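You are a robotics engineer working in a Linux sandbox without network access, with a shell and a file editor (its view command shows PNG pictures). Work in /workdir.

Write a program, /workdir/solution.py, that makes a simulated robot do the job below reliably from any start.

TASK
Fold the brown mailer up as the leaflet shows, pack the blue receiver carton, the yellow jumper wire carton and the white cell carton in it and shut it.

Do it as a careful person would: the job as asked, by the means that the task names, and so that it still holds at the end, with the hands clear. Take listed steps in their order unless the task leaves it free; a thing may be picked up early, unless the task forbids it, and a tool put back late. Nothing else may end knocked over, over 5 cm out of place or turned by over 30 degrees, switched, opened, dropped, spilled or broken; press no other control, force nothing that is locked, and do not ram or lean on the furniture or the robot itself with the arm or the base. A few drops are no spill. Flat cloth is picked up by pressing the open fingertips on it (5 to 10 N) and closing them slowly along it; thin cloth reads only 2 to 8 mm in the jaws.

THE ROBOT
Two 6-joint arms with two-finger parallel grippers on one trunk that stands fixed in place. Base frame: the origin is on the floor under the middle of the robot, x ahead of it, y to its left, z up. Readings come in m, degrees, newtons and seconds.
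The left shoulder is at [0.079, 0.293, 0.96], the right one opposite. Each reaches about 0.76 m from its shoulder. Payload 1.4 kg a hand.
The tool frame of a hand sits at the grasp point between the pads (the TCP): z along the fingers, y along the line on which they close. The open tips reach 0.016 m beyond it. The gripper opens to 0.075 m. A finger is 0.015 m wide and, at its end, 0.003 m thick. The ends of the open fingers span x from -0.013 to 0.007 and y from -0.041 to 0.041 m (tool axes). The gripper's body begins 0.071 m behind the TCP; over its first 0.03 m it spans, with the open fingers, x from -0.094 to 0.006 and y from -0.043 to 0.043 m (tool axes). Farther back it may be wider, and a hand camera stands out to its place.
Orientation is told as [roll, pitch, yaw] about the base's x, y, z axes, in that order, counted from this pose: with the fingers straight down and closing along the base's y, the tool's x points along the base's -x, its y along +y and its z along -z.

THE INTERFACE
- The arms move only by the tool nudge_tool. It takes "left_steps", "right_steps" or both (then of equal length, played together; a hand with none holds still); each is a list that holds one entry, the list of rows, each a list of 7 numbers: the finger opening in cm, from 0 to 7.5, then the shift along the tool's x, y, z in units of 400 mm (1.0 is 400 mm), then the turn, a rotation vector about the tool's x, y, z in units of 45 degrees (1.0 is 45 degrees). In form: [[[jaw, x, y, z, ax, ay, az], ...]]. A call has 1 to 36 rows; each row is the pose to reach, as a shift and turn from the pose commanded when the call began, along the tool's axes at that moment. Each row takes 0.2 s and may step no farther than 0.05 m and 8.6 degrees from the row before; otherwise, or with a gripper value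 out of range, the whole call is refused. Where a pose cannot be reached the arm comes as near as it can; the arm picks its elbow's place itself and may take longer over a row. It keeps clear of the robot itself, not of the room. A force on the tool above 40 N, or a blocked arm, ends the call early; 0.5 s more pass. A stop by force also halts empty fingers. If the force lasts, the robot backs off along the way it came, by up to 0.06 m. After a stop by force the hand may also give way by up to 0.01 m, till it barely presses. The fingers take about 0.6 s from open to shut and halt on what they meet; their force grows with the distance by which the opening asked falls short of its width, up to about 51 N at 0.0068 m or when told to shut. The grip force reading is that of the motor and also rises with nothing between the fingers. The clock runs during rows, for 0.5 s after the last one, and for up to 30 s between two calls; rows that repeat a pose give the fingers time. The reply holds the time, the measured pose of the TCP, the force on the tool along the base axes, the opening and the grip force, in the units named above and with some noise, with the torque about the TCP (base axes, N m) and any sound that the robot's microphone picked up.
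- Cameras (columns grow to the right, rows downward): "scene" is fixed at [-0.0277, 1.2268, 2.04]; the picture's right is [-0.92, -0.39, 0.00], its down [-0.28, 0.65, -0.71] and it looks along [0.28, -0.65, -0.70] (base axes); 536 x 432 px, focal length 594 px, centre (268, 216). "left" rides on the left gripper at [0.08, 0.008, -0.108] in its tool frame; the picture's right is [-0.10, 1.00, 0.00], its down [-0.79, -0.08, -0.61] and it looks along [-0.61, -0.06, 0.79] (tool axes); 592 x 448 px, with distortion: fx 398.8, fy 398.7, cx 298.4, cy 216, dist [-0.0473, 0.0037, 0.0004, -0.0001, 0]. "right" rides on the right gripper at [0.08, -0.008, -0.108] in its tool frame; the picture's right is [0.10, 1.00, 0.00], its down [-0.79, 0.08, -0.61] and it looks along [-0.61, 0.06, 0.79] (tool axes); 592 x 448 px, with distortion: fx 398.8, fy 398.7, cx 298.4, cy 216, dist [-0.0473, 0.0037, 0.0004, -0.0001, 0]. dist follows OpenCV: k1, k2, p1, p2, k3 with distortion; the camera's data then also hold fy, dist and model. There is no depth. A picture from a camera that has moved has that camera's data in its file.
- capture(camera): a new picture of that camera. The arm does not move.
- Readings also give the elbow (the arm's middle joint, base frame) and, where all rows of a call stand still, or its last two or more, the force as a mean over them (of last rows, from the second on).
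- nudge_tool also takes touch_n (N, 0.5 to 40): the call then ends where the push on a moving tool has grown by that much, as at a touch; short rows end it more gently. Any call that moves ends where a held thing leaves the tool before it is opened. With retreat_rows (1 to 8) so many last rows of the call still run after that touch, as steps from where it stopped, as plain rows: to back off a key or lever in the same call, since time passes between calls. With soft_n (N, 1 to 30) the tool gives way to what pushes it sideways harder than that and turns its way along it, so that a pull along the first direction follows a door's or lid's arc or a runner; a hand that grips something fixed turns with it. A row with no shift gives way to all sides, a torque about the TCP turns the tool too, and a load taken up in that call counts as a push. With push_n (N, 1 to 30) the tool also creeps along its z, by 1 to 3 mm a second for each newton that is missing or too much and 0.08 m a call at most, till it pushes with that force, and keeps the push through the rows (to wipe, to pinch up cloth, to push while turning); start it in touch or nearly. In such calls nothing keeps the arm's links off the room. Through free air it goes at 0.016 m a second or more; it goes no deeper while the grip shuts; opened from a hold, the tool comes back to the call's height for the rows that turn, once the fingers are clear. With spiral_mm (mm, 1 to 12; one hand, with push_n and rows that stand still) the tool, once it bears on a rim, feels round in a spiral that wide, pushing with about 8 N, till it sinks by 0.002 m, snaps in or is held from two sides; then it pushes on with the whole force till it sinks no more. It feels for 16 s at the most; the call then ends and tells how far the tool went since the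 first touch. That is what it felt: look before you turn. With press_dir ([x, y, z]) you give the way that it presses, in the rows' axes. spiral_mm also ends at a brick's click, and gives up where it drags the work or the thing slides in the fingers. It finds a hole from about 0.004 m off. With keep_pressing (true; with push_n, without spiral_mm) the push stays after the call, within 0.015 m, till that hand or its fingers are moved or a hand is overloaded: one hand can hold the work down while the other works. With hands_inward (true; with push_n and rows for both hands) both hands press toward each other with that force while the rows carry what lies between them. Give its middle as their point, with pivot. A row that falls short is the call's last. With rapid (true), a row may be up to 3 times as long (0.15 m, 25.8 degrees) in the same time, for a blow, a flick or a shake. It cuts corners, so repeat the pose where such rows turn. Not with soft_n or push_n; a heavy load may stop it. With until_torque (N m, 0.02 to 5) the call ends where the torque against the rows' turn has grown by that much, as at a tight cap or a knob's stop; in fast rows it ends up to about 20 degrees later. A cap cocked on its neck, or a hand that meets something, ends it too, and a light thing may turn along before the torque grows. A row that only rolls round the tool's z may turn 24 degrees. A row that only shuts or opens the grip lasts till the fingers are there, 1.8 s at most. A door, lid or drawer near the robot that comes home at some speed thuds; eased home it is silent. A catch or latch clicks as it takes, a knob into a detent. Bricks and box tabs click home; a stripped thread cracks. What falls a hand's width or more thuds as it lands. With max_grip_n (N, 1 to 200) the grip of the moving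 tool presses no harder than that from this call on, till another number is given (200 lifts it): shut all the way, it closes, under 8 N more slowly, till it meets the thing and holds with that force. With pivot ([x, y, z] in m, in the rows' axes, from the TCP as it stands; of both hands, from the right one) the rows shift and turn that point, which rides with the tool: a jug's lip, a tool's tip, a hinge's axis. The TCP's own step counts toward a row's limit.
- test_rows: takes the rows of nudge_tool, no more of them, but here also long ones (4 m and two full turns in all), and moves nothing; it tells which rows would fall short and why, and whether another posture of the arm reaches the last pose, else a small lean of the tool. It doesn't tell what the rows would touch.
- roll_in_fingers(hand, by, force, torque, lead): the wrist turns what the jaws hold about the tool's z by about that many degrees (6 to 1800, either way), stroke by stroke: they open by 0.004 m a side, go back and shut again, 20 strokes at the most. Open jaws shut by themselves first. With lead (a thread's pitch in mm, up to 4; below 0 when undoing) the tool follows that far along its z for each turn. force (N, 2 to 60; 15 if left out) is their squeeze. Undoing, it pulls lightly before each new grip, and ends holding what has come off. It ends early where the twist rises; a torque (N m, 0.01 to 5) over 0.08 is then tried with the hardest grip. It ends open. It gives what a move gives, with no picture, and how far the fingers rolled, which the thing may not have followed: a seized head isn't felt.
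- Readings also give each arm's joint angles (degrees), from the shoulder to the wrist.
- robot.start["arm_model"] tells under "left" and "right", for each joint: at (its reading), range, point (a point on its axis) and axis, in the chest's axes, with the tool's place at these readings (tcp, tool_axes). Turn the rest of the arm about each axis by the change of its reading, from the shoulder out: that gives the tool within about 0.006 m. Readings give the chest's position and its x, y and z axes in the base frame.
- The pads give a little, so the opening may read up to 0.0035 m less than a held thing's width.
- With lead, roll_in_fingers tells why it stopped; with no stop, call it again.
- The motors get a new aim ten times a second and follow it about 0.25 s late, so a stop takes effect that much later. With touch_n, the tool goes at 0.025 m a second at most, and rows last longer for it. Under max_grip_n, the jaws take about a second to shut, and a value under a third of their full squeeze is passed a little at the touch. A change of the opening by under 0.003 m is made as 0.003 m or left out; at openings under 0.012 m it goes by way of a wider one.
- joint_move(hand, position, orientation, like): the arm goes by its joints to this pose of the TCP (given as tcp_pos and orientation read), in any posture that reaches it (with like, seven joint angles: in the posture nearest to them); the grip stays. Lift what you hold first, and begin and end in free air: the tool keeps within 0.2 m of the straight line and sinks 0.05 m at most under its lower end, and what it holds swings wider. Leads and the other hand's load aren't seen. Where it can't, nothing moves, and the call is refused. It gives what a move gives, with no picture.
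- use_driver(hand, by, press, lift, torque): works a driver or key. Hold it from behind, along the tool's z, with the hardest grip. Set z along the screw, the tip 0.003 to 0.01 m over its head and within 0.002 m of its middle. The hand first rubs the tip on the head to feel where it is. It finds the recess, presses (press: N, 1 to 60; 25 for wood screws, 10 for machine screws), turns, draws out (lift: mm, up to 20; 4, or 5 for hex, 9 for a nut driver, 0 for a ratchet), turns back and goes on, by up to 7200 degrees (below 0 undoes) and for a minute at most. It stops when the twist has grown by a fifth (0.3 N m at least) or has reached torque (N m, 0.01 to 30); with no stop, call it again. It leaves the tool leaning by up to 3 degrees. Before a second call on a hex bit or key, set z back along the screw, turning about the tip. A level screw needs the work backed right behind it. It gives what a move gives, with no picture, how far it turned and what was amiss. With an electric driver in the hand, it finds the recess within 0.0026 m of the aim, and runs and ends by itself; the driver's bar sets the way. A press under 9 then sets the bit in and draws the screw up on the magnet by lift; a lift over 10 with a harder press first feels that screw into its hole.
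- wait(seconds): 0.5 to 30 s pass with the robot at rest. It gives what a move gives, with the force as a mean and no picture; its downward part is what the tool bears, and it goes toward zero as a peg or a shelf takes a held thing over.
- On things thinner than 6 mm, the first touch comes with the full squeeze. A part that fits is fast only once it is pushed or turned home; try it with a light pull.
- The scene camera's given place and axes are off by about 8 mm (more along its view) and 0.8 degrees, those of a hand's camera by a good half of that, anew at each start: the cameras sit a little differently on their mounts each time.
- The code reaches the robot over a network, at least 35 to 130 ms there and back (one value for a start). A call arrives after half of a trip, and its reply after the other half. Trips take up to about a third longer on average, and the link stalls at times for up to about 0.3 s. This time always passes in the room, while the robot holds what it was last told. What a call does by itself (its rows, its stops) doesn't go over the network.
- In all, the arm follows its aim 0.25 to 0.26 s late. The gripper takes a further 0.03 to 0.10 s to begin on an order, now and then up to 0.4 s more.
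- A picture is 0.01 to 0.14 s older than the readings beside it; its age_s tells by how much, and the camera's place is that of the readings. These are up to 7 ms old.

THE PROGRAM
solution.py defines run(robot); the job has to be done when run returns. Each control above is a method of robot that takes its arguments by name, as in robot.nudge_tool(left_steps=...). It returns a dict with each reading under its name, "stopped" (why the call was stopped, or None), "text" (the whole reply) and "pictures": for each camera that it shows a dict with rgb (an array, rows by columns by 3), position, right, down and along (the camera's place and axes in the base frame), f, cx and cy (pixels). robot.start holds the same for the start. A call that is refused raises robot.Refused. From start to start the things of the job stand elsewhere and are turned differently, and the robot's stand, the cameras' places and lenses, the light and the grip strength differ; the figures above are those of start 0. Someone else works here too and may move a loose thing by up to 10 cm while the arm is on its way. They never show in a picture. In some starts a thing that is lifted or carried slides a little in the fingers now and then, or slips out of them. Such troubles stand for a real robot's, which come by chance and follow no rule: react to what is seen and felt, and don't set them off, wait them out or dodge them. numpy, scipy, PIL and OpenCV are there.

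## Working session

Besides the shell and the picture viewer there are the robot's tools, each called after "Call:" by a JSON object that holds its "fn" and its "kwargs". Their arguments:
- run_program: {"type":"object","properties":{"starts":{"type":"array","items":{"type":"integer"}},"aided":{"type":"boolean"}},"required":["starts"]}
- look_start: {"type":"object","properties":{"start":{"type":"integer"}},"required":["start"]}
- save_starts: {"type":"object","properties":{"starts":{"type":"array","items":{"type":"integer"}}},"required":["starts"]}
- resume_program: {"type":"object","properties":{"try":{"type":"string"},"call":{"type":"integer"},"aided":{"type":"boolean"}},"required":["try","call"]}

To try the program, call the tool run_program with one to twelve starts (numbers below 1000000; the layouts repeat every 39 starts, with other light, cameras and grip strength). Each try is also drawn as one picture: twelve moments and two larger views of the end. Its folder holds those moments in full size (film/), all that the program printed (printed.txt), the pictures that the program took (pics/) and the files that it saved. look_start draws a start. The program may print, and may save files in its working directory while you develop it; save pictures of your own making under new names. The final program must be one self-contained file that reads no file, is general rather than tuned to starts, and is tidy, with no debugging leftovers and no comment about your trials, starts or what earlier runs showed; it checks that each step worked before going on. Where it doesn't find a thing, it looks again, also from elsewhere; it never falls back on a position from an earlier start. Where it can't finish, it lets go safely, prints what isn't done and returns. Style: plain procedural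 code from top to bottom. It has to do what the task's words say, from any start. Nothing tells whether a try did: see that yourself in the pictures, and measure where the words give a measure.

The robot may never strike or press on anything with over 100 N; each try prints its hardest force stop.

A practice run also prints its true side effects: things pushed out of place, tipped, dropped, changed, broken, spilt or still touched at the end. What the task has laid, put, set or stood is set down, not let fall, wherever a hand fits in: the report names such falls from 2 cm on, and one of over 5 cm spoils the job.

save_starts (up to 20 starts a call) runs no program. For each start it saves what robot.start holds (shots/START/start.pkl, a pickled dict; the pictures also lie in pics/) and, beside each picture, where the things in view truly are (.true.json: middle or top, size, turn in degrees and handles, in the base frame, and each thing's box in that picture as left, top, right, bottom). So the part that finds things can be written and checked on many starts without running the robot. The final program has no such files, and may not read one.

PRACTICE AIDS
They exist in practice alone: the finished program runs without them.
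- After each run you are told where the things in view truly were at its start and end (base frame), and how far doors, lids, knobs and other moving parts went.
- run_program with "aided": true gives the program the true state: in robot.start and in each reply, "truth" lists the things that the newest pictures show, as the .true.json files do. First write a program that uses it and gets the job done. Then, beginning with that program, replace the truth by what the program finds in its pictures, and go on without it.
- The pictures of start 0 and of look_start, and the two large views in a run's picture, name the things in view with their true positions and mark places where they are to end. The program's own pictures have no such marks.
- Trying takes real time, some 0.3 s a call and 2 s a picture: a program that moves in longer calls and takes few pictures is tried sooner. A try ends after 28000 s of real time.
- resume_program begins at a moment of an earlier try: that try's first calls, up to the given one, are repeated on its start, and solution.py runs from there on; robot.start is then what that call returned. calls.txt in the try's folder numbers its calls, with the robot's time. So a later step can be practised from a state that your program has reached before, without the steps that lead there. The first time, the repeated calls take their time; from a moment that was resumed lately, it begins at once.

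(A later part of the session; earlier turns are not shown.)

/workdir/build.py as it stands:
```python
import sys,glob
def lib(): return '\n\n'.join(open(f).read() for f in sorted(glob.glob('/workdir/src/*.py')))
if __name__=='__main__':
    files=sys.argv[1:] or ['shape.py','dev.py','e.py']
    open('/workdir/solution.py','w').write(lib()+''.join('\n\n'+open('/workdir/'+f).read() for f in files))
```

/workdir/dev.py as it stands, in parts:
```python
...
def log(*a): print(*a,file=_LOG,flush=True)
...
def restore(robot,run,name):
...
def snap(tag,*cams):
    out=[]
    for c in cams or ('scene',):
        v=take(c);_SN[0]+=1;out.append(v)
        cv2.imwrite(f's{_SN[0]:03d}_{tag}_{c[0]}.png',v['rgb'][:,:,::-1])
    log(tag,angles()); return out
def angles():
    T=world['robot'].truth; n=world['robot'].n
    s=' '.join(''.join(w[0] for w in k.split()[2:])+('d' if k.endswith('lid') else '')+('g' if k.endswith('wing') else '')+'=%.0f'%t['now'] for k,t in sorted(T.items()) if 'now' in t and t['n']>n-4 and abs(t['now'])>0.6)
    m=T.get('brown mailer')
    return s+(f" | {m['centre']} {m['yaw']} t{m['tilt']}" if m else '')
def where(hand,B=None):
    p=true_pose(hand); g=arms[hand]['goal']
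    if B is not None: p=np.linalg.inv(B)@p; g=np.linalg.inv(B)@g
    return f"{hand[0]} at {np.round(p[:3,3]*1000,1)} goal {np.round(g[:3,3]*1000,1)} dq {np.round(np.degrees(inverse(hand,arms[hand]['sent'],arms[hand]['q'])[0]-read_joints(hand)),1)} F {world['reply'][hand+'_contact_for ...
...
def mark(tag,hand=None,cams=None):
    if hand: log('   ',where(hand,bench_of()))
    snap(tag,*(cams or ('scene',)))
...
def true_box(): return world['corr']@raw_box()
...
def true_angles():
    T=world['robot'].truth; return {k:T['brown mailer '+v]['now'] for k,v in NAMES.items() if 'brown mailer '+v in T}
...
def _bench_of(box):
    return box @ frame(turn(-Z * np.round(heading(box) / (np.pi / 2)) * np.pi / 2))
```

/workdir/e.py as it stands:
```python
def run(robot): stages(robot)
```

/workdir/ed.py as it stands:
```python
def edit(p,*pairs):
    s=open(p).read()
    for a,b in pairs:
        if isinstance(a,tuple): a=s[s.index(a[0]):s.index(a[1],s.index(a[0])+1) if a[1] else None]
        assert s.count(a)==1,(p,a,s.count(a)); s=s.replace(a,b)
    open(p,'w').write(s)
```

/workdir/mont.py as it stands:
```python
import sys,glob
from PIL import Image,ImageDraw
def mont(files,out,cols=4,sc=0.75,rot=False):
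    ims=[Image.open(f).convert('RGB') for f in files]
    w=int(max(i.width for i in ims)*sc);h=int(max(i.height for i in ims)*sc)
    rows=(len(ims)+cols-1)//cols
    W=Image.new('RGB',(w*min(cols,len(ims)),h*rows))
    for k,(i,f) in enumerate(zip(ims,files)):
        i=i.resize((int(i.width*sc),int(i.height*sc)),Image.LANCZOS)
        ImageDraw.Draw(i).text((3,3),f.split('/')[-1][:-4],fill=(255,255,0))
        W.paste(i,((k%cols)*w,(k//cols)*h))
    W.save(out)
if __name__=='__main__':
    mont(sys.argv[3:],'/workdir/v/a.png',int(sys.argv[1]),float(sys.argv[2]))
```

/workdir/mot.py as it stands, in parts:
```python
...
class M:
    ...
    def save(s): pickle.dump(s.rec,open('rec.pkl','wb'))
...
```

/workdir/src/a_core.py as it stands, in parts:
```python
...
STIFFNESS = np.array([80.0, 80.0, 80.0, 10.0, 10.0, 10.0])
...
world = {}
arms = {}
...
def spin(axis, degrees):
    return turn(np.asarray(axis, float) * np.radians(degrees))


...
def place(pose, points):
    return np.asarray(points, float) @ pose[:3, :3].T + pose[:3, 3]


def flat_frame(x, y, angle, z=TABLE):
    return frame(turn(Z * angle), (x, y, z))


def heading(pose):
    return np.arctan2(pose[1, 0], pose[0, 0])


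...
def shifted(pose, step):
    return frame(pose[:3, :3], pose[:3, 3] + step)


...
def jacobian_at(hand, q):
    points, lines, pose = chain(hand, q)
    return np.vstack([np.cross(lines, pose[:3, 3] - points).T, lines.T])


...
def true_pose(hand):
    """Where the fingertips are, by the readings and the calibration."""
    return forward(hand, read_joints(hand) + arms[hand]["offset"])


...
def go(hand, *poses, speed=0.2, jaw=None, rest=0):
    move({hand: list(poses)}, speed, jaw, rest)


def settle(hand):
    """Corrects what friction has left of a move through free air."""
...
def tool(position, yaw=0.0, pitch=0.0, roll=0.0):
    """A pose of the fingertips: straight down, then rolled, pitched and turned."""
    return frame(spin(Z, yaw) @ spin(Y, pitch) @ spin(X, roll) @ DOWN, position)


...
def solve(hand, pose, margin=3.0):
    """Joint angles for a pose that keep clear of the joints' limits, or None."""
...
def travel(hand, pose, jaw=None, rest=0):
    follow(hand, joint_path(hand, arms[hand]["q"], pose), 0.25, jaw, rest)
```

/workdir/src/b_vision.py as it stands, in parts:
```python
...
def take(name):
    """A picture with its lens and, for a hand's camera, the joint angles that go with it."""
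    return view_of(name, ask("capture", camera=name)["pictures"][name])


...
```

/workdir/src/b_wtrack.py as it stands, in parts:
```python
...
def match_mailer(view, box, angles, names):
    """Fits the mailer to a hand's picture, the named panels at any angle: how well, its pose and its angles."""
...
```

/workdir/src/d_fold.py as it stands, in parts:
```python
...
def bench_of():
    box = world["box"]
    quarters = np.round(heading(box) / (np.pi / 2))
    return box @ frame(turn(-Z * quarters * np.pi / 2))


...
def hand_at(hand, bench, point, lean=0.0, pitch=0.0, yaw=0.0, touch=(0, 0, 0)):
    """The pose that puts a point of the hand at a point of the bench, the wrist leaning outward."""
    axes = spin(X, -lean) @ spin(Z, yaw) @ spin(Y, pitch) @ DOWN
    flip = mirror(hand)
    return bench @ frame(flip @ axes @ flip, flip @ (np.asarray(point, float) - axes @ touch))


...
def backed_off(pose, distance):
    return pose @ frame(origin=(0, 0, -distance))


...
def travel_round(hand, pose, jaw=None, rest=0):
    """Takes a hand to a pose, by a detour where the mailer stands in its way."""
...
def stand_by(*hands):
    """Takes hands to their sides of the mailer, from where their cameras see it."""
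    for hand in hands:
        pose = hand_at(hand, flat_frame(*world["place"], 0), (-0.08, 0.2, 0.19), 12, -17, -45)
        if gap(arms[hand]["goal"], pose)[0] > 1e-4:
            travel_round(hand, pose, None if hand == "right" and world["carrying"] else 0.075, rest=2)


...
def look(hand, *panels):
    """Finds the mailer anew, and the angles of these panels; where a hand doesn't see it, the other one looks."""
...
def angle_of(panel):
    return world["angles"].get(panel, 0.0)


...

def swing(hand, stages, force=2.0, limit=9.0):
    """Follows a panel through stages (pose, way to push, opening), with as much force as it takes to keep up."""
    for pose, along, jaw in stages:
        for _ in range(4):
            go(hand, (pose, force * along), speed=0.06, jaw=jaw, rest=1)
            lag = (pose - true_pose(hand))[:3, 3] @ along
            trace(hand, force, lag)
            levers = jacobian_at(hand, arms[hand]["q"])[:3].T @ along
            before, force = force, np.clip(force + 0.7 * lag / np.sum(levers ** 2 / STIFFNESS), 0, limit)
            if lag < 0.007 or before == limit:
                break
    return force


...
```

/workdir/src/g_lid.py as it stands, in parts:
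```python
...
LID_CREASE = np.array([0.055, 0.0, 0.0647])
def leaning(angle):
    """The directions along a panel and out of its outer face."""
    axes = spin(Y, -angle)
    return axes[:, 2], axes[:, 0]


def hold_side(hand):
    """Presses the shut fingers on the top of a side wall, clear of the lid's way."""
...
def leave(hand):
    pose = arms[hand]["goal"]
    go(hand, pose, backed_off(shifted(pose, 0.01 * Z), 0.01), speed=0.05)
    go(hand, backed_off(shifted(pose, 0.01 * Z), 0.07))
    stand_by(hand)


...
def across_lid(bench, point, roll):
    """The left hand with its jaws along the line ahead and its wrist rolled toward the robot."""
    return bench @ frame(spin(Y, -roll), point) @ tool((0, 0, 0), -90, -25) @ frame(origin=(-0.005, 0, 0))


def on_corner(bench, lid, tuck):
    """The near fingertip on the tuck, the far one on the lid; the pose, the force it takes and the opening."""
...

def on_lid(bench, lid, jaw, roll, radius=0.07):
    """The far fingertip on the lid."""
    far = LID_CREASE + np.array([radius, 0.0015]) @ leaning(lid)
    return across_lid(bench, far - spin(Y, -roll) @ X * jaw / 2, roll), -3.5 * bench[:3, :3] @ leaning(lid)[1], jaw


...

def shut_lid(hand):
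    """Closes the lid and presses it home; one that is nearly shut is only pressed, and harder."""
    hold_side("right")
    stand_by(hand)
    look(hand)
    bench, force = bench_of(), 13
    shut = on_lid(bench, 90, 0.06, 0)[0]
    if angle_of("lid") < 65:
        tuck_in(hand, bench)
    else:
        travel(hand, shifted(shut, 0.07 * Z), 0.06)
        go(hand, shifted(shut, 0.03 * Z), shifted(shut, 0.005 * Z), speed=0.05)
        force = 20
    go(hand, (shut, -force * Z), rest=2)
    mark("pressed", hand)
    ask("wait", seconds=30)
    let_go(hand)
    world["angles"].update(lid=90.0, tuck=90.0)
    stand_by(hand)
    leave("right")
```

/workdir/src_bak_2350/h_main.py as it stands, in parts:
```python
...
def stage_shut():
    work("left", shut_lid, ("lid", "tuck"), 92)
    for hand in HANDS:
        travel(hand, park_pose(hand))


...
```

```bash
cd /workdir && cat > e_lid.py <<'EOF'
_steer=steer
def steer(hand,stages,extra,*a,**k):
    for st in stages:
        extra=_steer(hand,[st],extra,*a,**k); take('scene'); take('left'); A=true_angles(); B=np.linalg.inv(_bench_of(true_box())); p=B@true_pose(hand); j=world['reply']['left_grip_width']
        tips=sorted(place(p,[(0.005,j/2,0),(0.005,-j/2,0)]).tolist())
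        log('   lid %.0f tuck %.0f fw %.0f'%(A['lid'],A['tuck'],A['front']),'near',np.round(np.array(tips[0])[[0,2]]*1000),'far',np.round(np.array(tips[1])[[0,2]]*1000),'lag',np.round((np.linalg.inv(bench_of())[:3,:3]@(true_pose(hand)-st[0])[:3,3])*1000),'extra',extra.round(1))
    return extra
_tuck_in=tuck_in
def tuck_in(hand,bench,*a):
    global ERR
    e,ERR=ERR,(0,0,0)
    _tuck_in(hand,shifted(bench,np.array(e)/1000),*a)
@guarded
def run(robot):
    restore(robot,RUN,'tuck'); stage_shut()
EOF
(echo "RUN='130';ERR=(2,0,2)"; cat e_lid.py) > e.py; python3 build.py
```

```text
(no output)
```

Call:
{"fn": "resume_program", "kwargs": {"try": "130_start404", "call": 916, "aided": true}}

```text
start 404: the program ran to its end; ended at 2182 s after 104 calls; force stops 0; side effects: none; picture: runs/131_start404/film.png
truly, at the start (base frame, m): brown mailer middle [0.461, 0.131, 0.741], turned -64.0 degrees; blue receiver carton middle [0.37, -0.072, 0.748], turned -121.0 degrees; brown mailer inside top [0.465, 0.133, 0.743], turned -64.0 degrees; yellow jumper wire carton middle [0.376, -0.158, 0.748], turned 55.0 degrees; white cell carton middle [0.508, -0.149, 0.749], turned 51.0 degrees; brown mailer left front ear middle [0.337, 0.194, 0.741], turned to -0.0 degrees (shut 90.0, open 0.0); brown mailer left outer wall middle [0.407, 0.241, 0.741], turned to -0.0 degrees (shut 90.0, open 0.0); brown mailer front wall middle [0.385, 0.094, 0.741], turned to 0.0 degrees (shut 90.0, open 0.0); brown mailer left wall top middle [0.392, 0.272, 0.741], turned to 0.0 degrees (shut 90.0, open 0.0); brown mailer left inner wall middle [0.376, 0.303, 0.741], turned to 0.0 degrees (shut 90.0, open 0.0); brown mailer left back ear middle [0.487, 0.268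, 0.741], turned to 0.0 degrees (shut 90.0, open 0.0); brown mailer right front ear middle [0.435, -0.006, 0.741], turned to -0.0 degrees (shut 90.0, open 0.0); brown mailer back wall middle [0.538, 0.169, 0.741], turned to -0.0 degrees (shut 90.0, open 0.0); brown mailer right outer wall middle [0.515, 0.021, 0.741], turned to -0.0 degrees (shut 90.0, open 0.0); brown mailer right wall top middle [0.531, -0.01, 0.741], turned to 0.0 degrees (shut 90.0, open 0.0); brown mailer right inner wall middle [0.546, -0.041, 0.741], turned to 0.0 degrees (shut 90.0, open 0.0)
truly, at the end (base frame, m): brown mailer middle [0.432, 0.145, 0.741], turned -87.0 degrees; brown mailer right wall top middle [0.436, 0.058, 0.804], turned to 93.6 degrees (shut 90.0, open 0.0); brown mailer left wall top middle [0.427, 0.233, 0.805], turned to 89.1 degrees (shut 90.0, open 0.0); brown mailer right outer wall middle [0.436, 0.054, 0.773], turned to 89.6 degrees (shut 90.0, open 0.0); brown mailer left outer wall middle [0.427, 0.236, 0.773], turned to 89.6 degrees (shut 90.0, open 0.0); brown mailer right lid wing middle [0.437, 0.068, 0.779], turned to 95.1 degrees (shut 90.0, open 0.0); brown mailer left lid wing middle [0.429, 0.225, 0.779], turned to 89.0 degrees (shut 90.0, open 0.0); brown mailer right inner wall middle [0.436, 0.062, 0.773], turned to 85.8 degrees (shut 90.0, open 0.0); brown mailer left inner wall middle [0.428, 0.229, 0.774], turned to 90.2 degrees (shut 90.0, open 0.0); brown mailer lid middle [0.432, 0.145, 0.802], turned to 91.4 degrees (shut 90.0, open 0.0); brown mailer front wall middle [0.378, 0.143, 0.773], turned to 89.4 degrees (shut 90.0, open 0.0); brown mailer tuck flap middle [0.381, 0.143, 0.772], turned to 88.2 degrees (shut 90.0, open 0.0);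 brown mailer back wall middle [0.485, 0.148, 0.773], turned to 91.0 degrees (shut 90.0, open 0.0)
truly, parts that move: brown mailer left front ear turns from 90 (shut) to 0 (open) degrees: -0 at the start, -12.4 to 151.2 on the way, 89.5 at the end; brown mailer left outer wall turns from 90 (shut) to 0 (open) degrees: -0 at the start, -0 to 90.4 on the way, 89.6 at the end; brown mailer front wall turns from 90 (shut) to 0 (open) degrees: 0 at the start, 0 to 140.9 on the way, 89.4 at the end; brown mailer left wall top turns from 90 (shut) to 0 (open) degrees: 0 at the start, -0.1 to 99.2 on the way, 89.1 at the end; brown mailer left inner wall turns from 90 (shut) to 0 (open) degrees: 0 at the start, -0.1 to 105.3 on the way, 90.2 at the end; brown mailer left back ear turns from 90 (shut) to 0 (open) degrees: 0 at the start, -27.9 to 148.1 on the way, 89.5 at the end; brown mailer right front ear turns from 90 (shut) to 0 (open) degrees: -0 at the start, -12.4 to 150.9 on the way, 89.7 at the end; brown mailer back wall turns from 90 (shut) to 0 (open) degrees: -0 at the start, -0.1 to 146.8 on the way, 91 at the end
```

```bash
cd /workdir; cut -c1-160 runs/131*/log.txt | grep -v "  fit\|^l[0-9]\|    l at" | head -70
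```

```text
restored 916 0.1
look l   err [ 1.5 -1.2] -0.1 moved [ 1. -2.]
   lid 3 tuck 60 fw 90 near [ 16. 192.] far [ 62. 197.] lag [-4. -0. -3.] extra [0.1 0.  0.1]
   lid 8 tuck 68 fw 90 near [  3. 182.] far [ 52. 188.] lag [-3. -1. -3.] extra [0.2 0.  0.3]
   lid 12 tuck 78 fw 90 near [ -7. 169.] far [ 45. 177.] lag [-1. -0. -1.] extra [0.2 0.  0.4]
   lid 14 tuck 90 fw 90 near [-12. 157.] far [ 37. 166.] lag [ 5. -0.  1.] extra [0.1 0.  0.4]
   lid 18 tuck 102 fw 90 near [-14. 146.] far [ 32. 155.] lag [ 9. -0.  4.] extra [-0.3 -0.   0.3]
   lid 20 tuck 112 fw 90 near [-17. 134.] far [ 26. 143.] lag [ 9. -0.  6.] extra [-0.6 -0.  -0. ]
   lid 24 tuck 118 fw 90 near [-20. 124.] far [ 23. 135.] lag [ 9. -0.  8.] extra [-0.8 -0.  -0.5]
   lid 34 tuck 120 fw 90 near [-27. 112.] far [ 14. 126.] lag [ 5. -0.  6.] extra [-0.8 -0.  -0.9]
   lid 42 tuck 119 fw 90 near [-33.  99.] far [  7. 117.] lag [ 1. -0.  3.] extra [-0.8 -0.  -1.1]
   lid 48 tuck 120 fw 90 near [-35.  92.] far [  3. 112.] lag [ 2. -0.  4.] extra [-0.7 -0.  -1.4]
   lid 52 tuck 120 fw 90 near [-37.  85.] far [  0. 108.] lag [1. 0. 4.] extra [-0.6 -0.  -1.7]
   lid 57 tuck 123 fw 90 near [-36.  75.] far [ 2. 99.] lag [ 3. -0.  0.] extra [-0.8 -0.  -1.6]
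   lid 57 tuck 119 fw 90 near [-39.  72.] far [ 2. 98.] lag [ 5. -0.  2.] extra [-0.3 -0.   0.1]
   lid 57 tuck 117 fw 90 near [-46.  71.] far [ 4. 96.] lag [7. 2. 3.] extra [-0.6 -0.   0.1]
   lid 62 tuck 106 fw 90 near [-54.  73.] far [ 5. 90.] lag [7. 2. 2.] extra [-0.9 -0.   0.1]
   lid 66 tuck 105 fw 89 near [-54.  78.] far [ 5. 89.] lag [9. 2. 6.] extra [-1.2 -0.  -0.3]
   lid 79 tuck 99 fw 89 near [-60.  74.] far [ 0. 75.] lag [5. 3. 0.] extra [-1.4 -0.  -0.3]
   lid 81 tuck 97 fw 89 near [-59.  72.] far [ 1. 73.] lag [6. 2. 4.] extra [-1.6 -0.  -0.6]
pressed bw=91 fw=89 llwg=90 low=90 lwt=89 ld=82 rfe=90 riw=85 row=90 rwt=95 tf=97 | [0.436, 0.148, 0.741] -85.0 t0
look l  lid=79/76 tuck=114/101 err [ 2.1 -2.5] 0.1 moved [-10.  -3.]
AGAIN shut_lid
look l   err [ 2.7 -2.8] 0.2 moved [ 1. -0.]
pressed bw=91 fw=89 llwg=89 low=90 lwt=89 ld=92 rfe=90 riw=85 row=90 rwt=95 tf=88 | [0.431, 0.145, 0.741] -87.0 t0
look l  lid=96/91 tuck=105/88 err [ 1.9 -3.3] 0.1 moved [-0. -0.]
```

```bash
cd /workdir && sed -n '/^def on_corner/,$p' src/g_lid.py | sed -n 1,200p | grep -n "" | sed -n '12,50p' >/dev/null; python3 - <<'EOF'
from ed import edit
edit('src/g_lid.py',
(("def on_lid(","def shut_lid"),'''def on_lid(bench, lid, jaw, roll):
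    """The far fingertip on the lid; the pose, the way to push and the opening."""
    far = LID_CREASE + np.array([0.07, 0.0015]) @ leaning(lid)
    return across_lid(bench, far - spin(Y, -roll) @ X * jaw / 2, roll), -bench[:3, :3] @ leaning(lid)[1], jaw


def steer(hand, stages, plane):
    """Follows stages (pose, force, opening), adding the force within a plane that keeps the tips on their way."""
    extra = np.zeros(3)
    for pose, force, jaw in stages:
        go(hand, (pose, force + extra), speed=0.06, jaw=jaw, rest=1)
        lag = (pose - true_pose(hand))[:3, 3]
        trace(hand, np.linalg.norm(extra), np.linalg.norm(lag))
        levers = jacobian_at(hand, arms[hand]["q"])[:3]
        extra = extra + 0.4 * np.linalg.solve(levers / STIFFNESS @ levers.T + 0.002 * np.eye(3), lag)
        extra -= plane * (extra @ plane)
        extra *= min(1, 2.5 / np.linalg.norm(extra))


def tuck_in(hand, bench):
    """Brings the lid down with one finger while the other bends the tuck in behind the front wall."""
    begin = np.clip(angle_of("lid"), 0, 55) * (angle_of("lid") > 10)
    first = on_corner(bench, begin, 45)[0]
    travel_round(hand, shifted(first, 0.04 * Z + 0.08 * bench[:3, 1]), 0.045)
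    go(hand, shifted(first, 0.04 * Z), shifted(first, 0.01 * Z), rest=1)
    settle(hand)
    corners = ((3, 55), (8, 65), (14, 75), (20, 85), (26, 94), (32, 102), (38, 108), (44, 112), (50, 113), (55, 113),
               (59, 113), (63, 112))
    steer(hand, [on_corner(bench, max(lid, begin - tuck / 10), tuck) for lid, tuck in corners], bench[:3, 1])
    mark("l63", hand)
    lids = (66, 0.046, 32), (69, 0.047, 29), (72, 0.054, 22), (75, 0.06, 14), (79, 0.06, 8), (85, 0.06, 0)
    swing(hand, [on_lid(bench, *stage) for stage in lids], 4.5, 9, 0.003)


'''))
edit('src/d_fold.py',("force=2.0, limit=9.0):","force, limit=9.0, within=0.007):"),("if lag < 0.007 or","if lag < within or"))
EOF
cat > e_lid.py <<'EOF'
def trace(hand,force,lag):
        take('scene'); take('left'); A=true_angles(); B=np.linalg.inv(_bench_of(true_box())); p=B@true_pose(hand); j=world['reply']['left_grip_width']
        tips=sorted(place(p,[(0.005,j/2,0),(0.005,-j/2,0)]).tolist())
        log('   lid %.0f tuck %.0f fw %.0f'%(A['lid'],A['tuck'],A['front']),'near',np.round(np.array(tips[0])[[0,2]]*1000),'far',np.round(np.array(tips[1])[[0,2]]*1000),'f %.1f lag %.1f'%(force,lag*1000))
_tuck_in=tuck_in
def tuck_in(hand,bench,*a):
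    global ERR
    e,ERR=ERR,(0,0,0)
    _tuck_in(hand,shifted(bench,np.array(e)/1000),*a)
@guarded
def run(robot):
    restore(robot,RUN,'tuck'); stage_shut()
EOF
(echo "RUN='130';ERR=(3,0,4)"; cat e_lid.py) > e.py; python3 build.py
cat > ll.sh <<'EOF'
cut -c1-160 $(ls -d runs/* | tail -1)/log.txt | grep -v "  fit\|^l[0-9]\|    l at\|^restored" | tail -n +${1:-1} | head -${2:-70}
EOF
chmod +x ll.sh
```

```text
(no output)
```

Call:
{"fn": "resume_program", "kwargs": {"try": "130_start404", "call": 916, "aided": true}}

```text
start 404: the program ran to its end; ended at 2339 s after 241 calls; force stops 1, the hardest at 40 N; side effects: none; picture: runs/132_start404/film.png
truly, at the start (base frame, m): brown mailer middle [0.461, 0.131, 0.741], turned -64.0 degrees; blue receiver carton middle [0.37, -0.072, 0.748], turned -121.0 degrees; brown mailer inside top [0.465, 0.133, 0.743], turned -64.0 degrees; yellow jumper wire carton middle [0.376, -0.158, 0.748], turned 55.0 degrees; white cell carton middle [0.508, -0.149, 0.749], turned 51.0 degrees; brown mailer left front ear middle [0.337, 0.194, 0.741], turned to -0.0 degrees (shut 90.0, open 0.0); brown mailer left outer wall middle [0.407, 0.241, 0.741], turned to -0.0 degrees (shut 90.0, open 0.0); brown mailer front wall middle [0.385, 0.094, 0.741], turned to 0.0 degrees (shut 90.0, open 0.0); brown mailer left wall top middle [0.392, 0.272, 0.741], turned to 0.0 degrees (shut 90.0, open 0.0); brown mailer left inner wall middle [0.376, 0.303, 0.741], turned to 0.0 degrees (shut 90.0, open 0.0); brown mailer left back ear middle [0.487, 0.268, 0.741], turned to 0.0 degrees (shut 90.0, open 0.0); brown mailer right front ear middle [0.435, -0.006, 0.741], turned to -0.0 degrees (shut 90.0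, open 0.0); brown mailer back wall middle [0.538, 0.169, 0.741], turned to -0.0 degrees (shut 90.0, open 0.0); brown mailer right outer wall middle [0.515, 0.021, 0.741], turned to -0.0 degrees (shut 90.0, open 0.0); brown mailer right wall top middle [0.531, -0.01, 0.741], turned to 0.0 degrees (shut 90.0, open 0.0); brown mailer right inner wall middle [0.546, -0.041, 0.741], turned to 0.0 degrees (shut 90.0, open 0.0)
truly, at the end (base frame, m): brown mailer middle [0.439, 0.156, 0.741], turned -86.0 degrees; brown mailer left wall top middle [0.433, 0.244, 0.805], turned to 88.9 degrees (shut 90.0, open 0.0); brown mailer right wall top middle [0.444, 0.068, 0.804], turned to 93.9 degrees (shut 90.0, open 0.0); brown mailer left outer wall middle [0.433, 0.247, 0.773], turned to 89.6 degrees (shut 90.0, open 0.0); brown mailer left lid wing middle [0.435, 0.235, 0.779], turned to 90.7 degrees (shut 90.0, open 0.0); brown mailer left inner wall middle [0.433, 0.24, 0.774], turned to 90.4 degrees (shut 90.0, open 0.0); brown mailer right outer wall middle [0.444, 0.065, 0.773], turned to 89.6 degrees (shut 90.0, open 0.0); brown mailer right lid wing middle [0.445, 0.079, 0.779], turned to 95.0 degrees (shut 90.0, open 0.0); brown mailer right inner wall middle [0.444, 0.072, 0.773], turned to 85.4 degrees (shut 90.0, open 0.0); brown mailer lid middle [0.439, 0.156, 0.802], turned to 91.4 degrees (shut 90.0, open 0.0); brown mailer front wall middle [0.384, 0.153, 0.773], turned to 89.4 degrees (shut 90.0, open 0.0); brown mailer tuck flap middle [0.387, 0.153, 0.772], turned to 88.2 degrees (shut 90.0, open 0.0); brown mailer back wall middle [0.492, 0.159, 0.773], turned to 91.0 degrees (shut 90.0, open 0.0)
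truly, parts that move: brown mailer left front ear turns from 90 (shut) to 0 (open) degrees: -0 at the start, -0 to -0 on the way, -0 at the end; brown mailer left outer wall turns from 90 (shut) to 0 (open) degrees: -0 at the start, -0 to 89.6 on the way, 89.6 at the end; brown mailer front wall turns from 90 (shut) to 0 (open) degrees: 0 at the start, 0 to 89.7 on the way, 89.4 at the end; brown mailer left wall top turns from 90 (shut) to 0 (open) degrees: 0 at the start, 0 to 89.2 on the way, 88.9 at the end; brown mailer left inner wall turns from 90 (shut) to 0 (open) degrees: 0 at the start, 0 to 90.4 on the way, 90.4 at the end; brown mailer left back ear turns from 90 (shut) to 0 (open) degrees: 0 at the start, 0 to 89.5 on the way, 89.5 at the end; brown mailer right front ear turns from 90 (shut) to 0 (open) degrees: -0 at the start, -0 to 90 on the way, 90 at the end; brown mailer back wall turns from 90 (shut) to 0 (open) degrees: -0 at the start, -0 to 91.2 on the way, 91 at the end
```

```bash
cd /workdir; ./ll.sh 8
```

```text
   lid 24 tuck 118 fw 90 near [-20. 124.] far [ 23. 135.] f 0.6 lag 10.0
   lid 30 tuck 121 fw 90 near [-24. 114.] far [ 17. 129.] f 0.9 lag 9.5
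   lid 39 tuck 121 fw 90 near [-30. 103.] far [ 10. 121.] f 1.1 lag 6.5
   lid 45 tuck 122 fw 90 near [-33.  94.] far [  5. 115.] f 1.3 lag 5.2
   lid 49 tuck 122 fw 90 near [-35.  87.] far [  2. 110.] f 1.5 lag 4.8
   lid 53 tuck 125 fw 90 near [-33.  78.] far [  5. 103.] f 1.7 lag 5.4
   lid 54 tuck 125 fw 90 near [-36.  76.] far [  3. 101.] f 4.5 lag 4.9
   lid 54 tuck 125 fw 90 near [-36.  76.] far [  2. 101.] f 4.9 lag 4.1
   lid 54 tuck 125 fw 90 near [-36.  75.] far [  2. 100.] f 5.2 lag 3.7
   lid 54 tuck 125 fw 90 near [-36.  75.] far [  2. 100.] f 5.5 lag 3.4
   lid 55 tuck 125 fw 90 near [-38.  76.] far [ 2. 98.] f 5.7 lag 5.6
   lid 55 tuck 124 fw 90 near [-38.  76.] far [ 2. 98.] f 6.2 lag 5.3
   lid 55 tuck 124 fw 90 near [-38.  75.] far [ 1. 98.] f 6.6 lag 5.0
   lid 55 tuck 124 fw 90 near [-38.  75.] far [ 1. 98.] f 7.0 lag 4.8
   lid 55 tuck 124 fw 90 near [-46.  74.] far [ 4. 96.] f 7.4 lag 6.3
   lid 55 tuck 124 fw 90 near [-46.  74.] far [ 4. 96.] f 8.0 lag 6.1
   lid 55 tuck 123 fw 90 near [-47.  74.] far [ 3. 96.] f 8.6 lag 6.0
   lid 55 tuck 123 fw 90 near [-47.  74.] far [ 3. 96.] f 9.0 lag 5.9
   lid 55 tuck 123 fw 90 near [-52.  77.] far [ 6. 94.] f 9.0 lag 7.3
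   lid 55 tuck 123 fw 90 near [-48.  79.] far [11. 91.] f 9.0 lag 9.1
   lid 55 tuck 123 fw 90 near [-40.  78.] far [20. 85.] f 9.0 lag 7.8
pressed bw=91 fw=90 liw=90 llwg=91 lwt=89 ld=55 riw=84 rlwg=96 row=90 rwt=95 tf=123 | [0.441, 0.145, 0.741] -88.0 t0
  ! 1013 stopped in row 7 (left hand): the held thing left the tool; the commanded pose is now the measured one stopped in row 7 (left hand): the held thing lef
look l  lid=34/31 tuck=66/75 err [ 2.4 -1.8] 0.0 moved [-6. -2.]
AGAIN shut_lid
look l   err [ 2.8 -1.6] 0.1 moved [1. 0.]
   lid 31 tuck 75 fw 90 near [-38. 158.] far [ 11. 165.] f 0.0 lag 7.8
   lid 31 tuck 75 fw 90 near [-36. 150.] far [ 15. 157.] f 0.3 lag 10.1
   lid 31 tuck 75 fw 90 near [-31. 147.] far [ 23. 155.] f 0.8 lag 6.1
   lid 31 tuck 84 fw 90 near [-28. 142.] far [ 23. 150.] f 1.2 lag 5.2
   lid 31 tuck 96 fw 90 near [-22. 138.] far [ 23. 146.] f 1.5 lag 3.6
   lid 39 tuck 106 fw 90 near [-28. 123.] far [ 17. 131.] f 1.6 lag 4.4
   lid 43 tuck 110 fw 90 near [-30. 116.] far [ 12. 125.] f 2.0 lag 2.1
   lid 46 tuck 114 fw 90 near [-33. 106.] far [  8. 119.] f 1.9 lag 2.1
   lid 49 tuck 119 fw 90 near [-33.  97.] far [  7. 115.] f 1.7 lag 4.4
   lid 51 tuck 120 fw 90 near [-35.  90.] far [  4. 111.] f 1.5 lag 5.6
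   lid 53 tuck 122 fw 90 near [-34.  85.] far [  2. 108.] f 1.2 lag 7.2
   lid 52 tuck 128 fw 90 near [-30.  78.] far [  8. 104.] f 0.8 lag 12.2
   lid 64 tuck 116 fw 90 near [-44.  68.] far [-5. 93.] f 4.5 lag -1.1
   lid 77 tuck 100 fw 90 near [-55.  61.] far [-14.  81.] f 4.4 lag -10.6
   lid 77 tuck 100 fw 90 near [-64.  62.] far [-14.  81.] f 3.5 lag -7.8
   lid 78 tuck 100 fw 90 near [-71.  66.] far [-13.  79.] f 2.7 lag -5.1
   lid 78 tuck 99 fw 90 near [-70.  70.] far [-11.  78.] f 2.1 lag -1.0
   lid 79 tuck 99 fw 90 near [-67.  76.] far [-7. 77.] f 1.9 lag 4.8
   lid 79 tuck 99 fw 90 near [-67.  76.] far [-7. 77.] f 3.1 lag 4.7
   lid 79 tuck 99 fw 90 near [-67.  76.] far [-7. 77.] f 4.2 lag 4.5
   lid 79 tuck 99 fw 90 near [-67.  76.] far [-7. 77.] f 5.3 lag 4.3
pressed bw=91 fw=90 liw=90 llwg=91 lwt=89 ld=80 riw=85 rlwg=95 row=90 rwt=94 tf=98 | [0.435, 0.146, 0.741] -85.0 t0
look l  lid=82/81 tuck=96/97 err [ 2.5 -2.2] 0.2 moved [-0. -0.]
AGAIN shut_lid
look l   err [ 3.1 -2.2] -0.0 moved [ 0. -0.]
pressed bw=90 fw=90 liw=90 llwg=105 lwt=89 ld=83 riw=85 rlwg=95 row=90 rwt=94 tf=96 | [0.435, 0.146, 0.741] -85.0 t0
  ! 1126 stopped (left hand): the force on the tool passed its limit at 40 N (the readings are from after the stop); the commanded pose is now the measured one 
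ASTRAY left [ -3.4  -1.7  -0.4  -1.5 -10.4  -1.5]
ASTRAY right [ -3.4 -11.5   6.8 -12.5  -8.4   0.7]
look l  lid=82/79 tuck=94/99 err [ 1.2 -3.1] -0.3 moved [1. 9.]
AGAIN shut_lid
look l   err [ 1.5 -3.2] -0.2 moved [ 0. -0.]
pressed bw=91 fw=89 liw=90 llwg=91 lwt=89 ld=92 riw=85 rlwg=95 row=90 rwt=94 tf=88 | [0.438, 0.156, 0.741] -86.0 t0
look l  lid=95/91 tuck=106/88 err [ 1.6 -3. ] 0.1 moved [1. 1.]
```

```bash
cd /workdir && ls runs/132_start404/pics/*.png | xargs -n1 basename | head -70 | tr '\n' ' '; grep -n "    r at\|    l at" runs/132_start404/log.txt | head -3
```

```text
1001_scene.png 1002_left.png 1004_scene.png 1005_left.png 1007_scene.png 1008_left.png 1010_scene.png 1011_left.png 1013_scene.png 1014_left.png 1016_scene.png 1017_left.png 1019_scene.png 1020_left.png 1022_scene.png 1023_left.png 1025_scene.png 1026_left.png 1028_scene.png 1029_left.png 1030_scene.png 1032_scene.png 1033_left.png 1035_scene.png 1036_left.png 1038_scene.png 1039_left.png 1041_scene.png 1042_left.png 1044_scene.png 1045_left.png 1047_scene.png 1048_left.png 1050_scene.png 1051_left.png 1053_scene.png 1054_left.png 1056_scene.png 1057_left.png 1059_scene.png 1060_left.png 1062_scene.png 1063_left.png 1065_scene.png 1066_left.png 1068_scene.png 1069_left.png 1071_scene.png 1072_left.png 1074_scene.png 1075_left.png 1077_scene.png 1089_left.png 1090_scene.png 1098_left.png 1099_scene.png 1107_scene.png 1108_left.png 1110_scene.png 1111_left.png 1113_scene.png 1114_left.png 1116_scene.png 1117_left.png 1119_scene.png 1120_left.png 1122_scene.png 1123_left.png 1125_scene.png 1126_left.png 16:    l at [-17.   -4.8  91.9] goal [-22.1  -4.6  90.4] dq [ 0.2  1.7  1.5  0.7  1.2 -0.2] F [-0.9, 0.9, 8.3]
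33:    l at [-14.4  -6.2  80.1] goal [-45.   -4.5  68.3] dq [ 0.7  5.3  4.4  4.5 -0.6  2.3] F [0.7, 1.8, 20.3]
53:    l at [-14.6  -4.5  92.6] goal [-25.1  -4.5  86.4] dq [ 0.1  1.2  0.9 -1.1  1.  -0.5] F [-0.8, 0.7, 5.4]xargs: basename: terminated by signal 13
```

```bash
cd /workdir && python3 - <<'EOF'
from PIL import Image
d='runs/132_start404/pics/'
W=Image.new('RGB',(1184,896))
for k,f in enumerate(['1020_left','1029_left','1075_left']):
    W.paste(Image.open(d+f+'.png'),((k%2)*592,(k//2)*448))
W.paste(Image.open(d+'1074_scene.png').crop((260,200,408,312)).resize((592,448),Image.LANCZOS),(592,448))
W.save('v/a.png')
EOF
```

```text
(no output)
```

View /workdir/v/a.png

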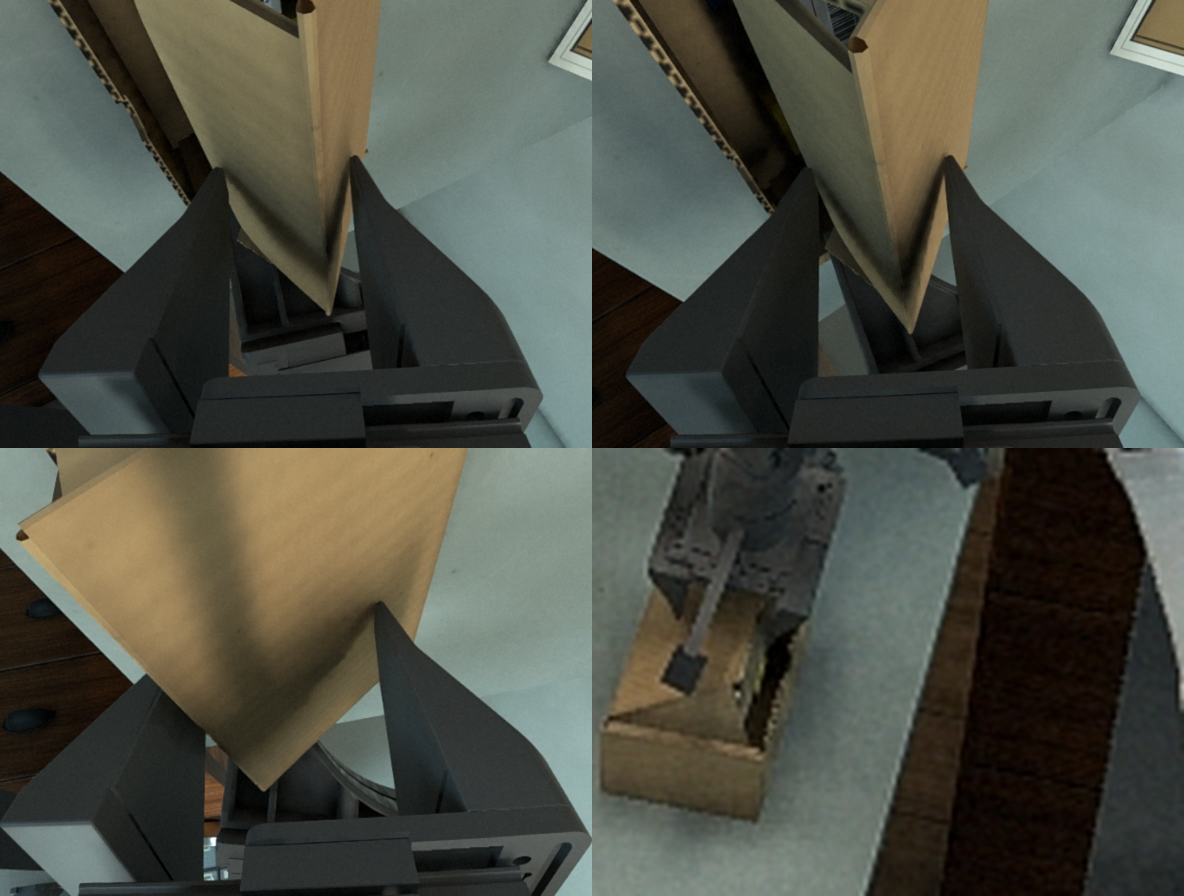

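```bash
cd /workdir && cat > e.py <<'EOF'
@guarded
def run(robot):
    restore(robot,'130','tuck'); B=bench_of()
    log('box err',(world['box']-true_box())[:3,3]*1000)
    global send
    _s=send
    def send(aims,**k):
        _s(aims,**k)
        if 'right' in aims: log(where('right',B))
    hold_side('right'); send=_s
    stand_by('left'); snap('held','right','left','scene')
    travel('left',B@tool((-0.05,0.0,0.13),-90,-20),0.075,rest=2); snap('near','left')
EOF
python3 build.py
```

```text
(no output)
```

Call:
{"fn": "resume_program", "kwargs": {"try": "130_start404", "call": 916, "aided": true}}

```text
start 404: the program ran to its end; ended at 2031 s after 11 calls; force stops 0; side effects: spares box right roll is still touched; picture: runs/133_start404/film.png
truly, at the start (base frame, m): brown mailer middle [0.461, 0.131, 0.741], turned -64.0 degrees; blue receiver carton middle [0.37, -0.072, 0.748], turned -121.0 degrees; brown mailer inside top [0.465, 0.133, 0.743], turned -64.0 degrees; yellow jumper wire carton middle [0.376, -0.158, 0.748], turned 55.0 degrees; white cell carton middle [0.508, -0.149, 0.749], turned 51.0 degrees; brown mailer left front ear middle [0.337, 0.194, 0.741], turned to -0.0 degrees (shut 90.0, open 0.0); brown mailer left outer wall middle [0.407, 0.241, 0.741], turned to -0.0 degrees (shut 90.0, open 0.0); brown mailer front wall middle [0.385, 0.094, 0.741], turned to 0.0 degrees (shut 90.0, open 0.0); brown mailer left wall top middle [0.392, 0.272, 0.741], turned to 0.0 degrees (shut 90.0, open 0.0); brown mailer left inner wall middle [0.376, 0.303, 0.741], turned to 0.0 degrees (shut 90.0, open 0.0); brown mailer left back ear middle [0.487, 0.268, 0.741], turned to 0.0 degrees (shut 90.0, open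 0.0); brown mailer right front ear middle [0.435, -0.006, 0.741], turned to -0.0 degrees (shut 90.0, open 0.0); brown mailer back wall middle [0.538, 0.169, 0.741], turned to -0.0 degrees (shut 90.0, open 0.0); brown mailer right outer wall middle [0.515, 0.021, 0.741], turned to -0.0 degrees (shut 90.0, open 0.0); brown mailer right wall top middle [0.531, -0.01, 0.741], turned to 0.0 degrees (shut 90.0, open 0.0); brown mailer right inner wall middle [0.546, -0.041, 0.741], turned to 0.0 degrees (shut 90.0, open 0.0)
truly, at the end (base frame, m): brown mailer middle [0.445, 0.141, 0.743], turned -91.0 degrees; blue receiver carton middle [0.441, 0.197, 0.754], turned -83.0 degrees; brown mailer inside top [0.449, 0.141, 0.744], turned -91.0 degrees; yellow jumper wire carton middle [0.45, 0.103, 0.752], turned 91.0 degrees; white cell carton middle [0.448, 0.148, 0.754], turned 89.0 degrees; brown mailer right wall top middle [0.444, 0.052, 0.804], turned to 90.3 degrees (shut 90.0, open 0.0); brown mailer right front ear middle [0.413, 0.053, 0.772], turned to 89.5 degrees (shut 90.0, open 0.0); brown mailer right inner wall middle [0.444, 0.056, 0.774], turned to 90.1 degrees (shut 90.0, open 0.0); brown mailer right outer wall middle [0.444, 0.05, 0.773], turned to 89.6 degrees (shut 90.0, open 0.0); brown mailer right back ear middle [0.474, 0.052, 0.772], turned to 89.5 degrees (shut 90.0, open 0.0); brown mailer right lid wing middle [0.476, 0.061, 0.858], turned to 95.0 degrees (shut 90.0, open 0.0); brown mailer front wall middle [0.391, 0.141, 0.774], turned to 89.5 degrees (shut 90.0, open 0.0); brown mailer tuck flap middle [0.48, 0.137, 0.93], turned to 47.9 degrees (shut 90.0, open 0.0); brown mailer left lid wing middle [0.479, 0.218, 0.86], turned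 to 90.6 degrees (shut 90.0, open 0.0); brown mailer lid middle [0.5, 0.138, 0.858], turned to -0.1 degrees (shut 90.0, open 0.0); brown mailer left wall top middle [0.447, 0.228, 0.807], turned to 89.2 degrees (shut 90.0, open 0.0)
truly, parts that move: brown mailer left front ear turns from 90 (shut) to 0 (open) degrees: -0 at the start, -0 to -0 on the way, -0 at the end; brown mailer left outer wall turns from 90 (shut) to 0 (open) degrees: -0 at the start, -0 to 89.6 on the way, 89.6 at the end; brown mailer front wall turns from 90 (shut) to 0 (open) degrees: 0 at the start, 0 to 89.5 on the way, 89.5 at the end; brown mailer left wall top turns from 90 (shut) to 0 (open) degrees: 0 at the start, 0 to 89.2 on the way, 89.2 at the end; brown mailer left inner wall turns from 90 (shut) to 0 (open) degrees: 0 at the start, 0 to 90.1 on the way, 90.1 at the end; brown mailer left back ear turns from 90 (shut) to 0 (open) degrees: 0 at the start, 0 to 89.5 on the way, 89.5 at the end; brown mailer right front ear turns from 90 (shut) to 0 (open) degrees: -0 at the start, -0 to 89.5 on the way, 89.5 at the end; brown mailer back wall turns from 90 (shut) to 0 (open) degrees: -0 at the start, -0 to 89.5 on the way, 89.5 at the end
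```

```bash
cd /workdir; cut -c1-150 runs/133*/log.txt; python3 mont.py 2 1 runs/133*/s00{1,2,4}*.png
```

```text
restored 916 0.1
box err [0.7165 0.9042 0.    ]
r at [ -52.2 -118.1  129.1] goal [ -50.5 -115.7  131.2] dq [ 0.6  1.2 -1.5 -1.5 -0.7  1.9] F [-6.7, -5.9, -0.9]
r at [-33.6 -88.7  74.7] goal [-35.  -88.5  76. ] dq [ 0.5  1.1 -1.3 -0.9  0.9  0.7] F [-5.4, -4.8, 1.2]
r at [-33.5 -88.8  76.8] goal [-35.  -88.5  76. ] dq [ 0.5 -1.4 -0.9  1.1 -0.9 -0.6] F [0.4, -0.5, -2.5]
r at [-35.7 -89.4  74.7] goal [-35.  -88.5  76. ] dq [ 0.5 -1.3  0.6  0.8 -0.7  0.7] F [5.6, 3.2, -0.4]
r at [-34.5 -88.8  76.1] goal [-35.  -88.5  76. ] dq [ 0.5 -1.  -1.   0.6 -0.5 -0.7] F [0.6, -2.5, -1.7]
r at [-41.  -88.2  57.3] goal [-35.  -88.5  66. ] dq [ 0.1  6.1  3.5  8.4  5.1 -2.5] F [1.1, 0.3, 15.0]
held bw=90 fw=89 liw=90 lwt=89 ld=1 rbe=90 rfe=90 riw=92 rlwg=95 row=90 rwt=89 tf=48 | [0.441, 0.144, 0.741] -88.0 t0
near bw=90 fw=90 llwg=91 lwt=89 rbe=90 rfe=90 riw=90 rlwg=95 row=90 rwt=90 tf=48 | [0.445, 0.141, 0.743] -91.0 t1
```

View /workdir/v/a.png

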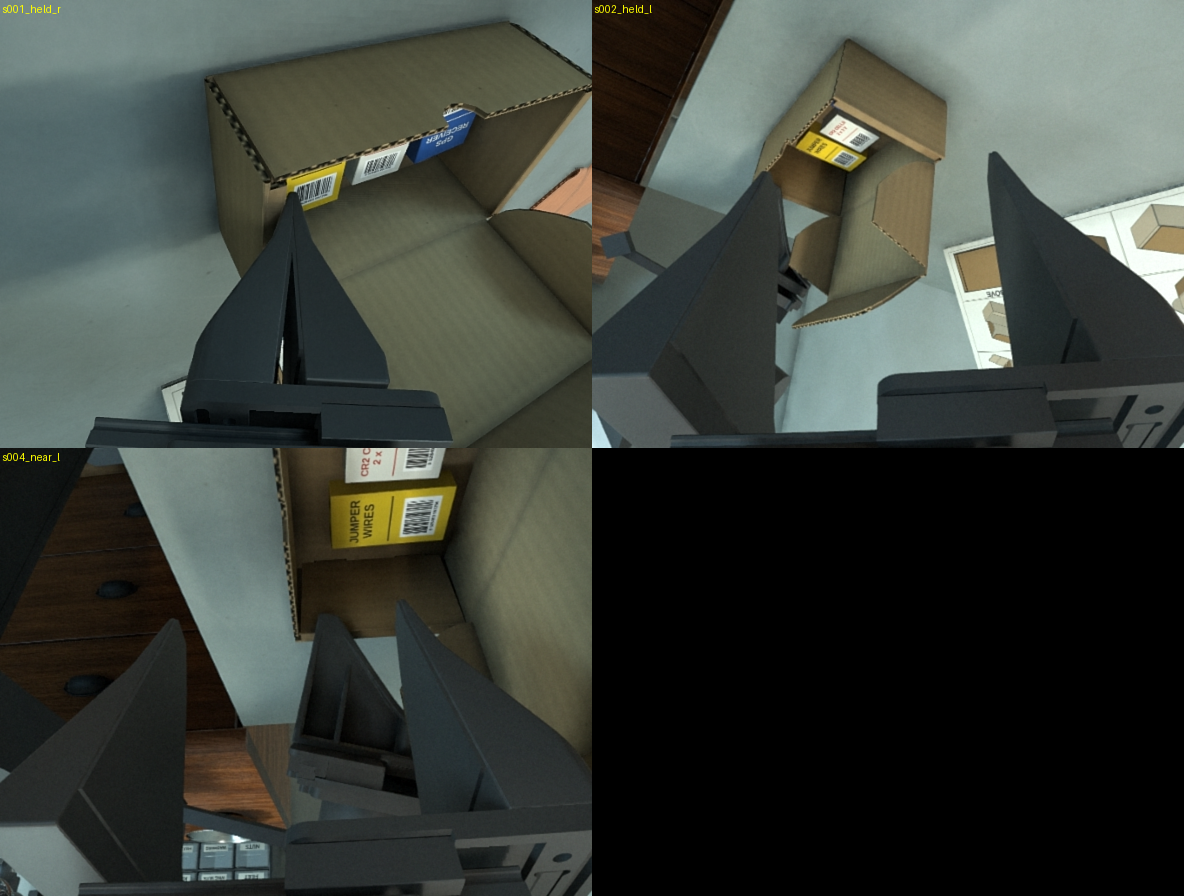

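```bash
cd /workdir && cat > e.py <<'EOF'
def rel(tag):
    v=take('right'); take('scene'); q,b,a=match_mailer(v,world['box'],world['angles'],())
    Bt=_bench_of(flat_frame(*b[:2,3],heading(b),b[2,3]))
    log(tag,round(q,2),'shift',np.round((b-world['box'])[:3,3]*1000,1),'tip in seen box',np.round((np.linalg.inv(Bt)@true_pose('right'))[:3,3]*1000,1),where('right',bench_of())[:32],angles()[-60:])
@guarded
def run(robot):
    restore(robot,'130','tuck'); bench=bench_of(); hand='right'
    for out,lean in ((0.0885,28),(0.0925,28),(0.0905,12),(0.095,28)):
        at=lambda up: hand_at(hand, bench, (-0.035, out, up), lean, -15)
        travel(hand, backed_off(at(0.08), 0.06), 0.0,rest=2); rel('far')
        go(hand, at(0.076), rest=1); settle(hand); rel('hover')
        go(hand, at(0.067), (at(0.066), -4 * Z), speed=0.03, rest=2); rel('4N')
        go(hand, (at(0.066), -10 * Z), speed=0.03, rest=2); rel('10N')
        go(hand, (at(0.066), -16 * Z), speed=0.03, rest=2); rel('16N')
        leave(hand); look(hand); bench=bench_of()
EOF
python3 build.py
```

```text
(no output)
```

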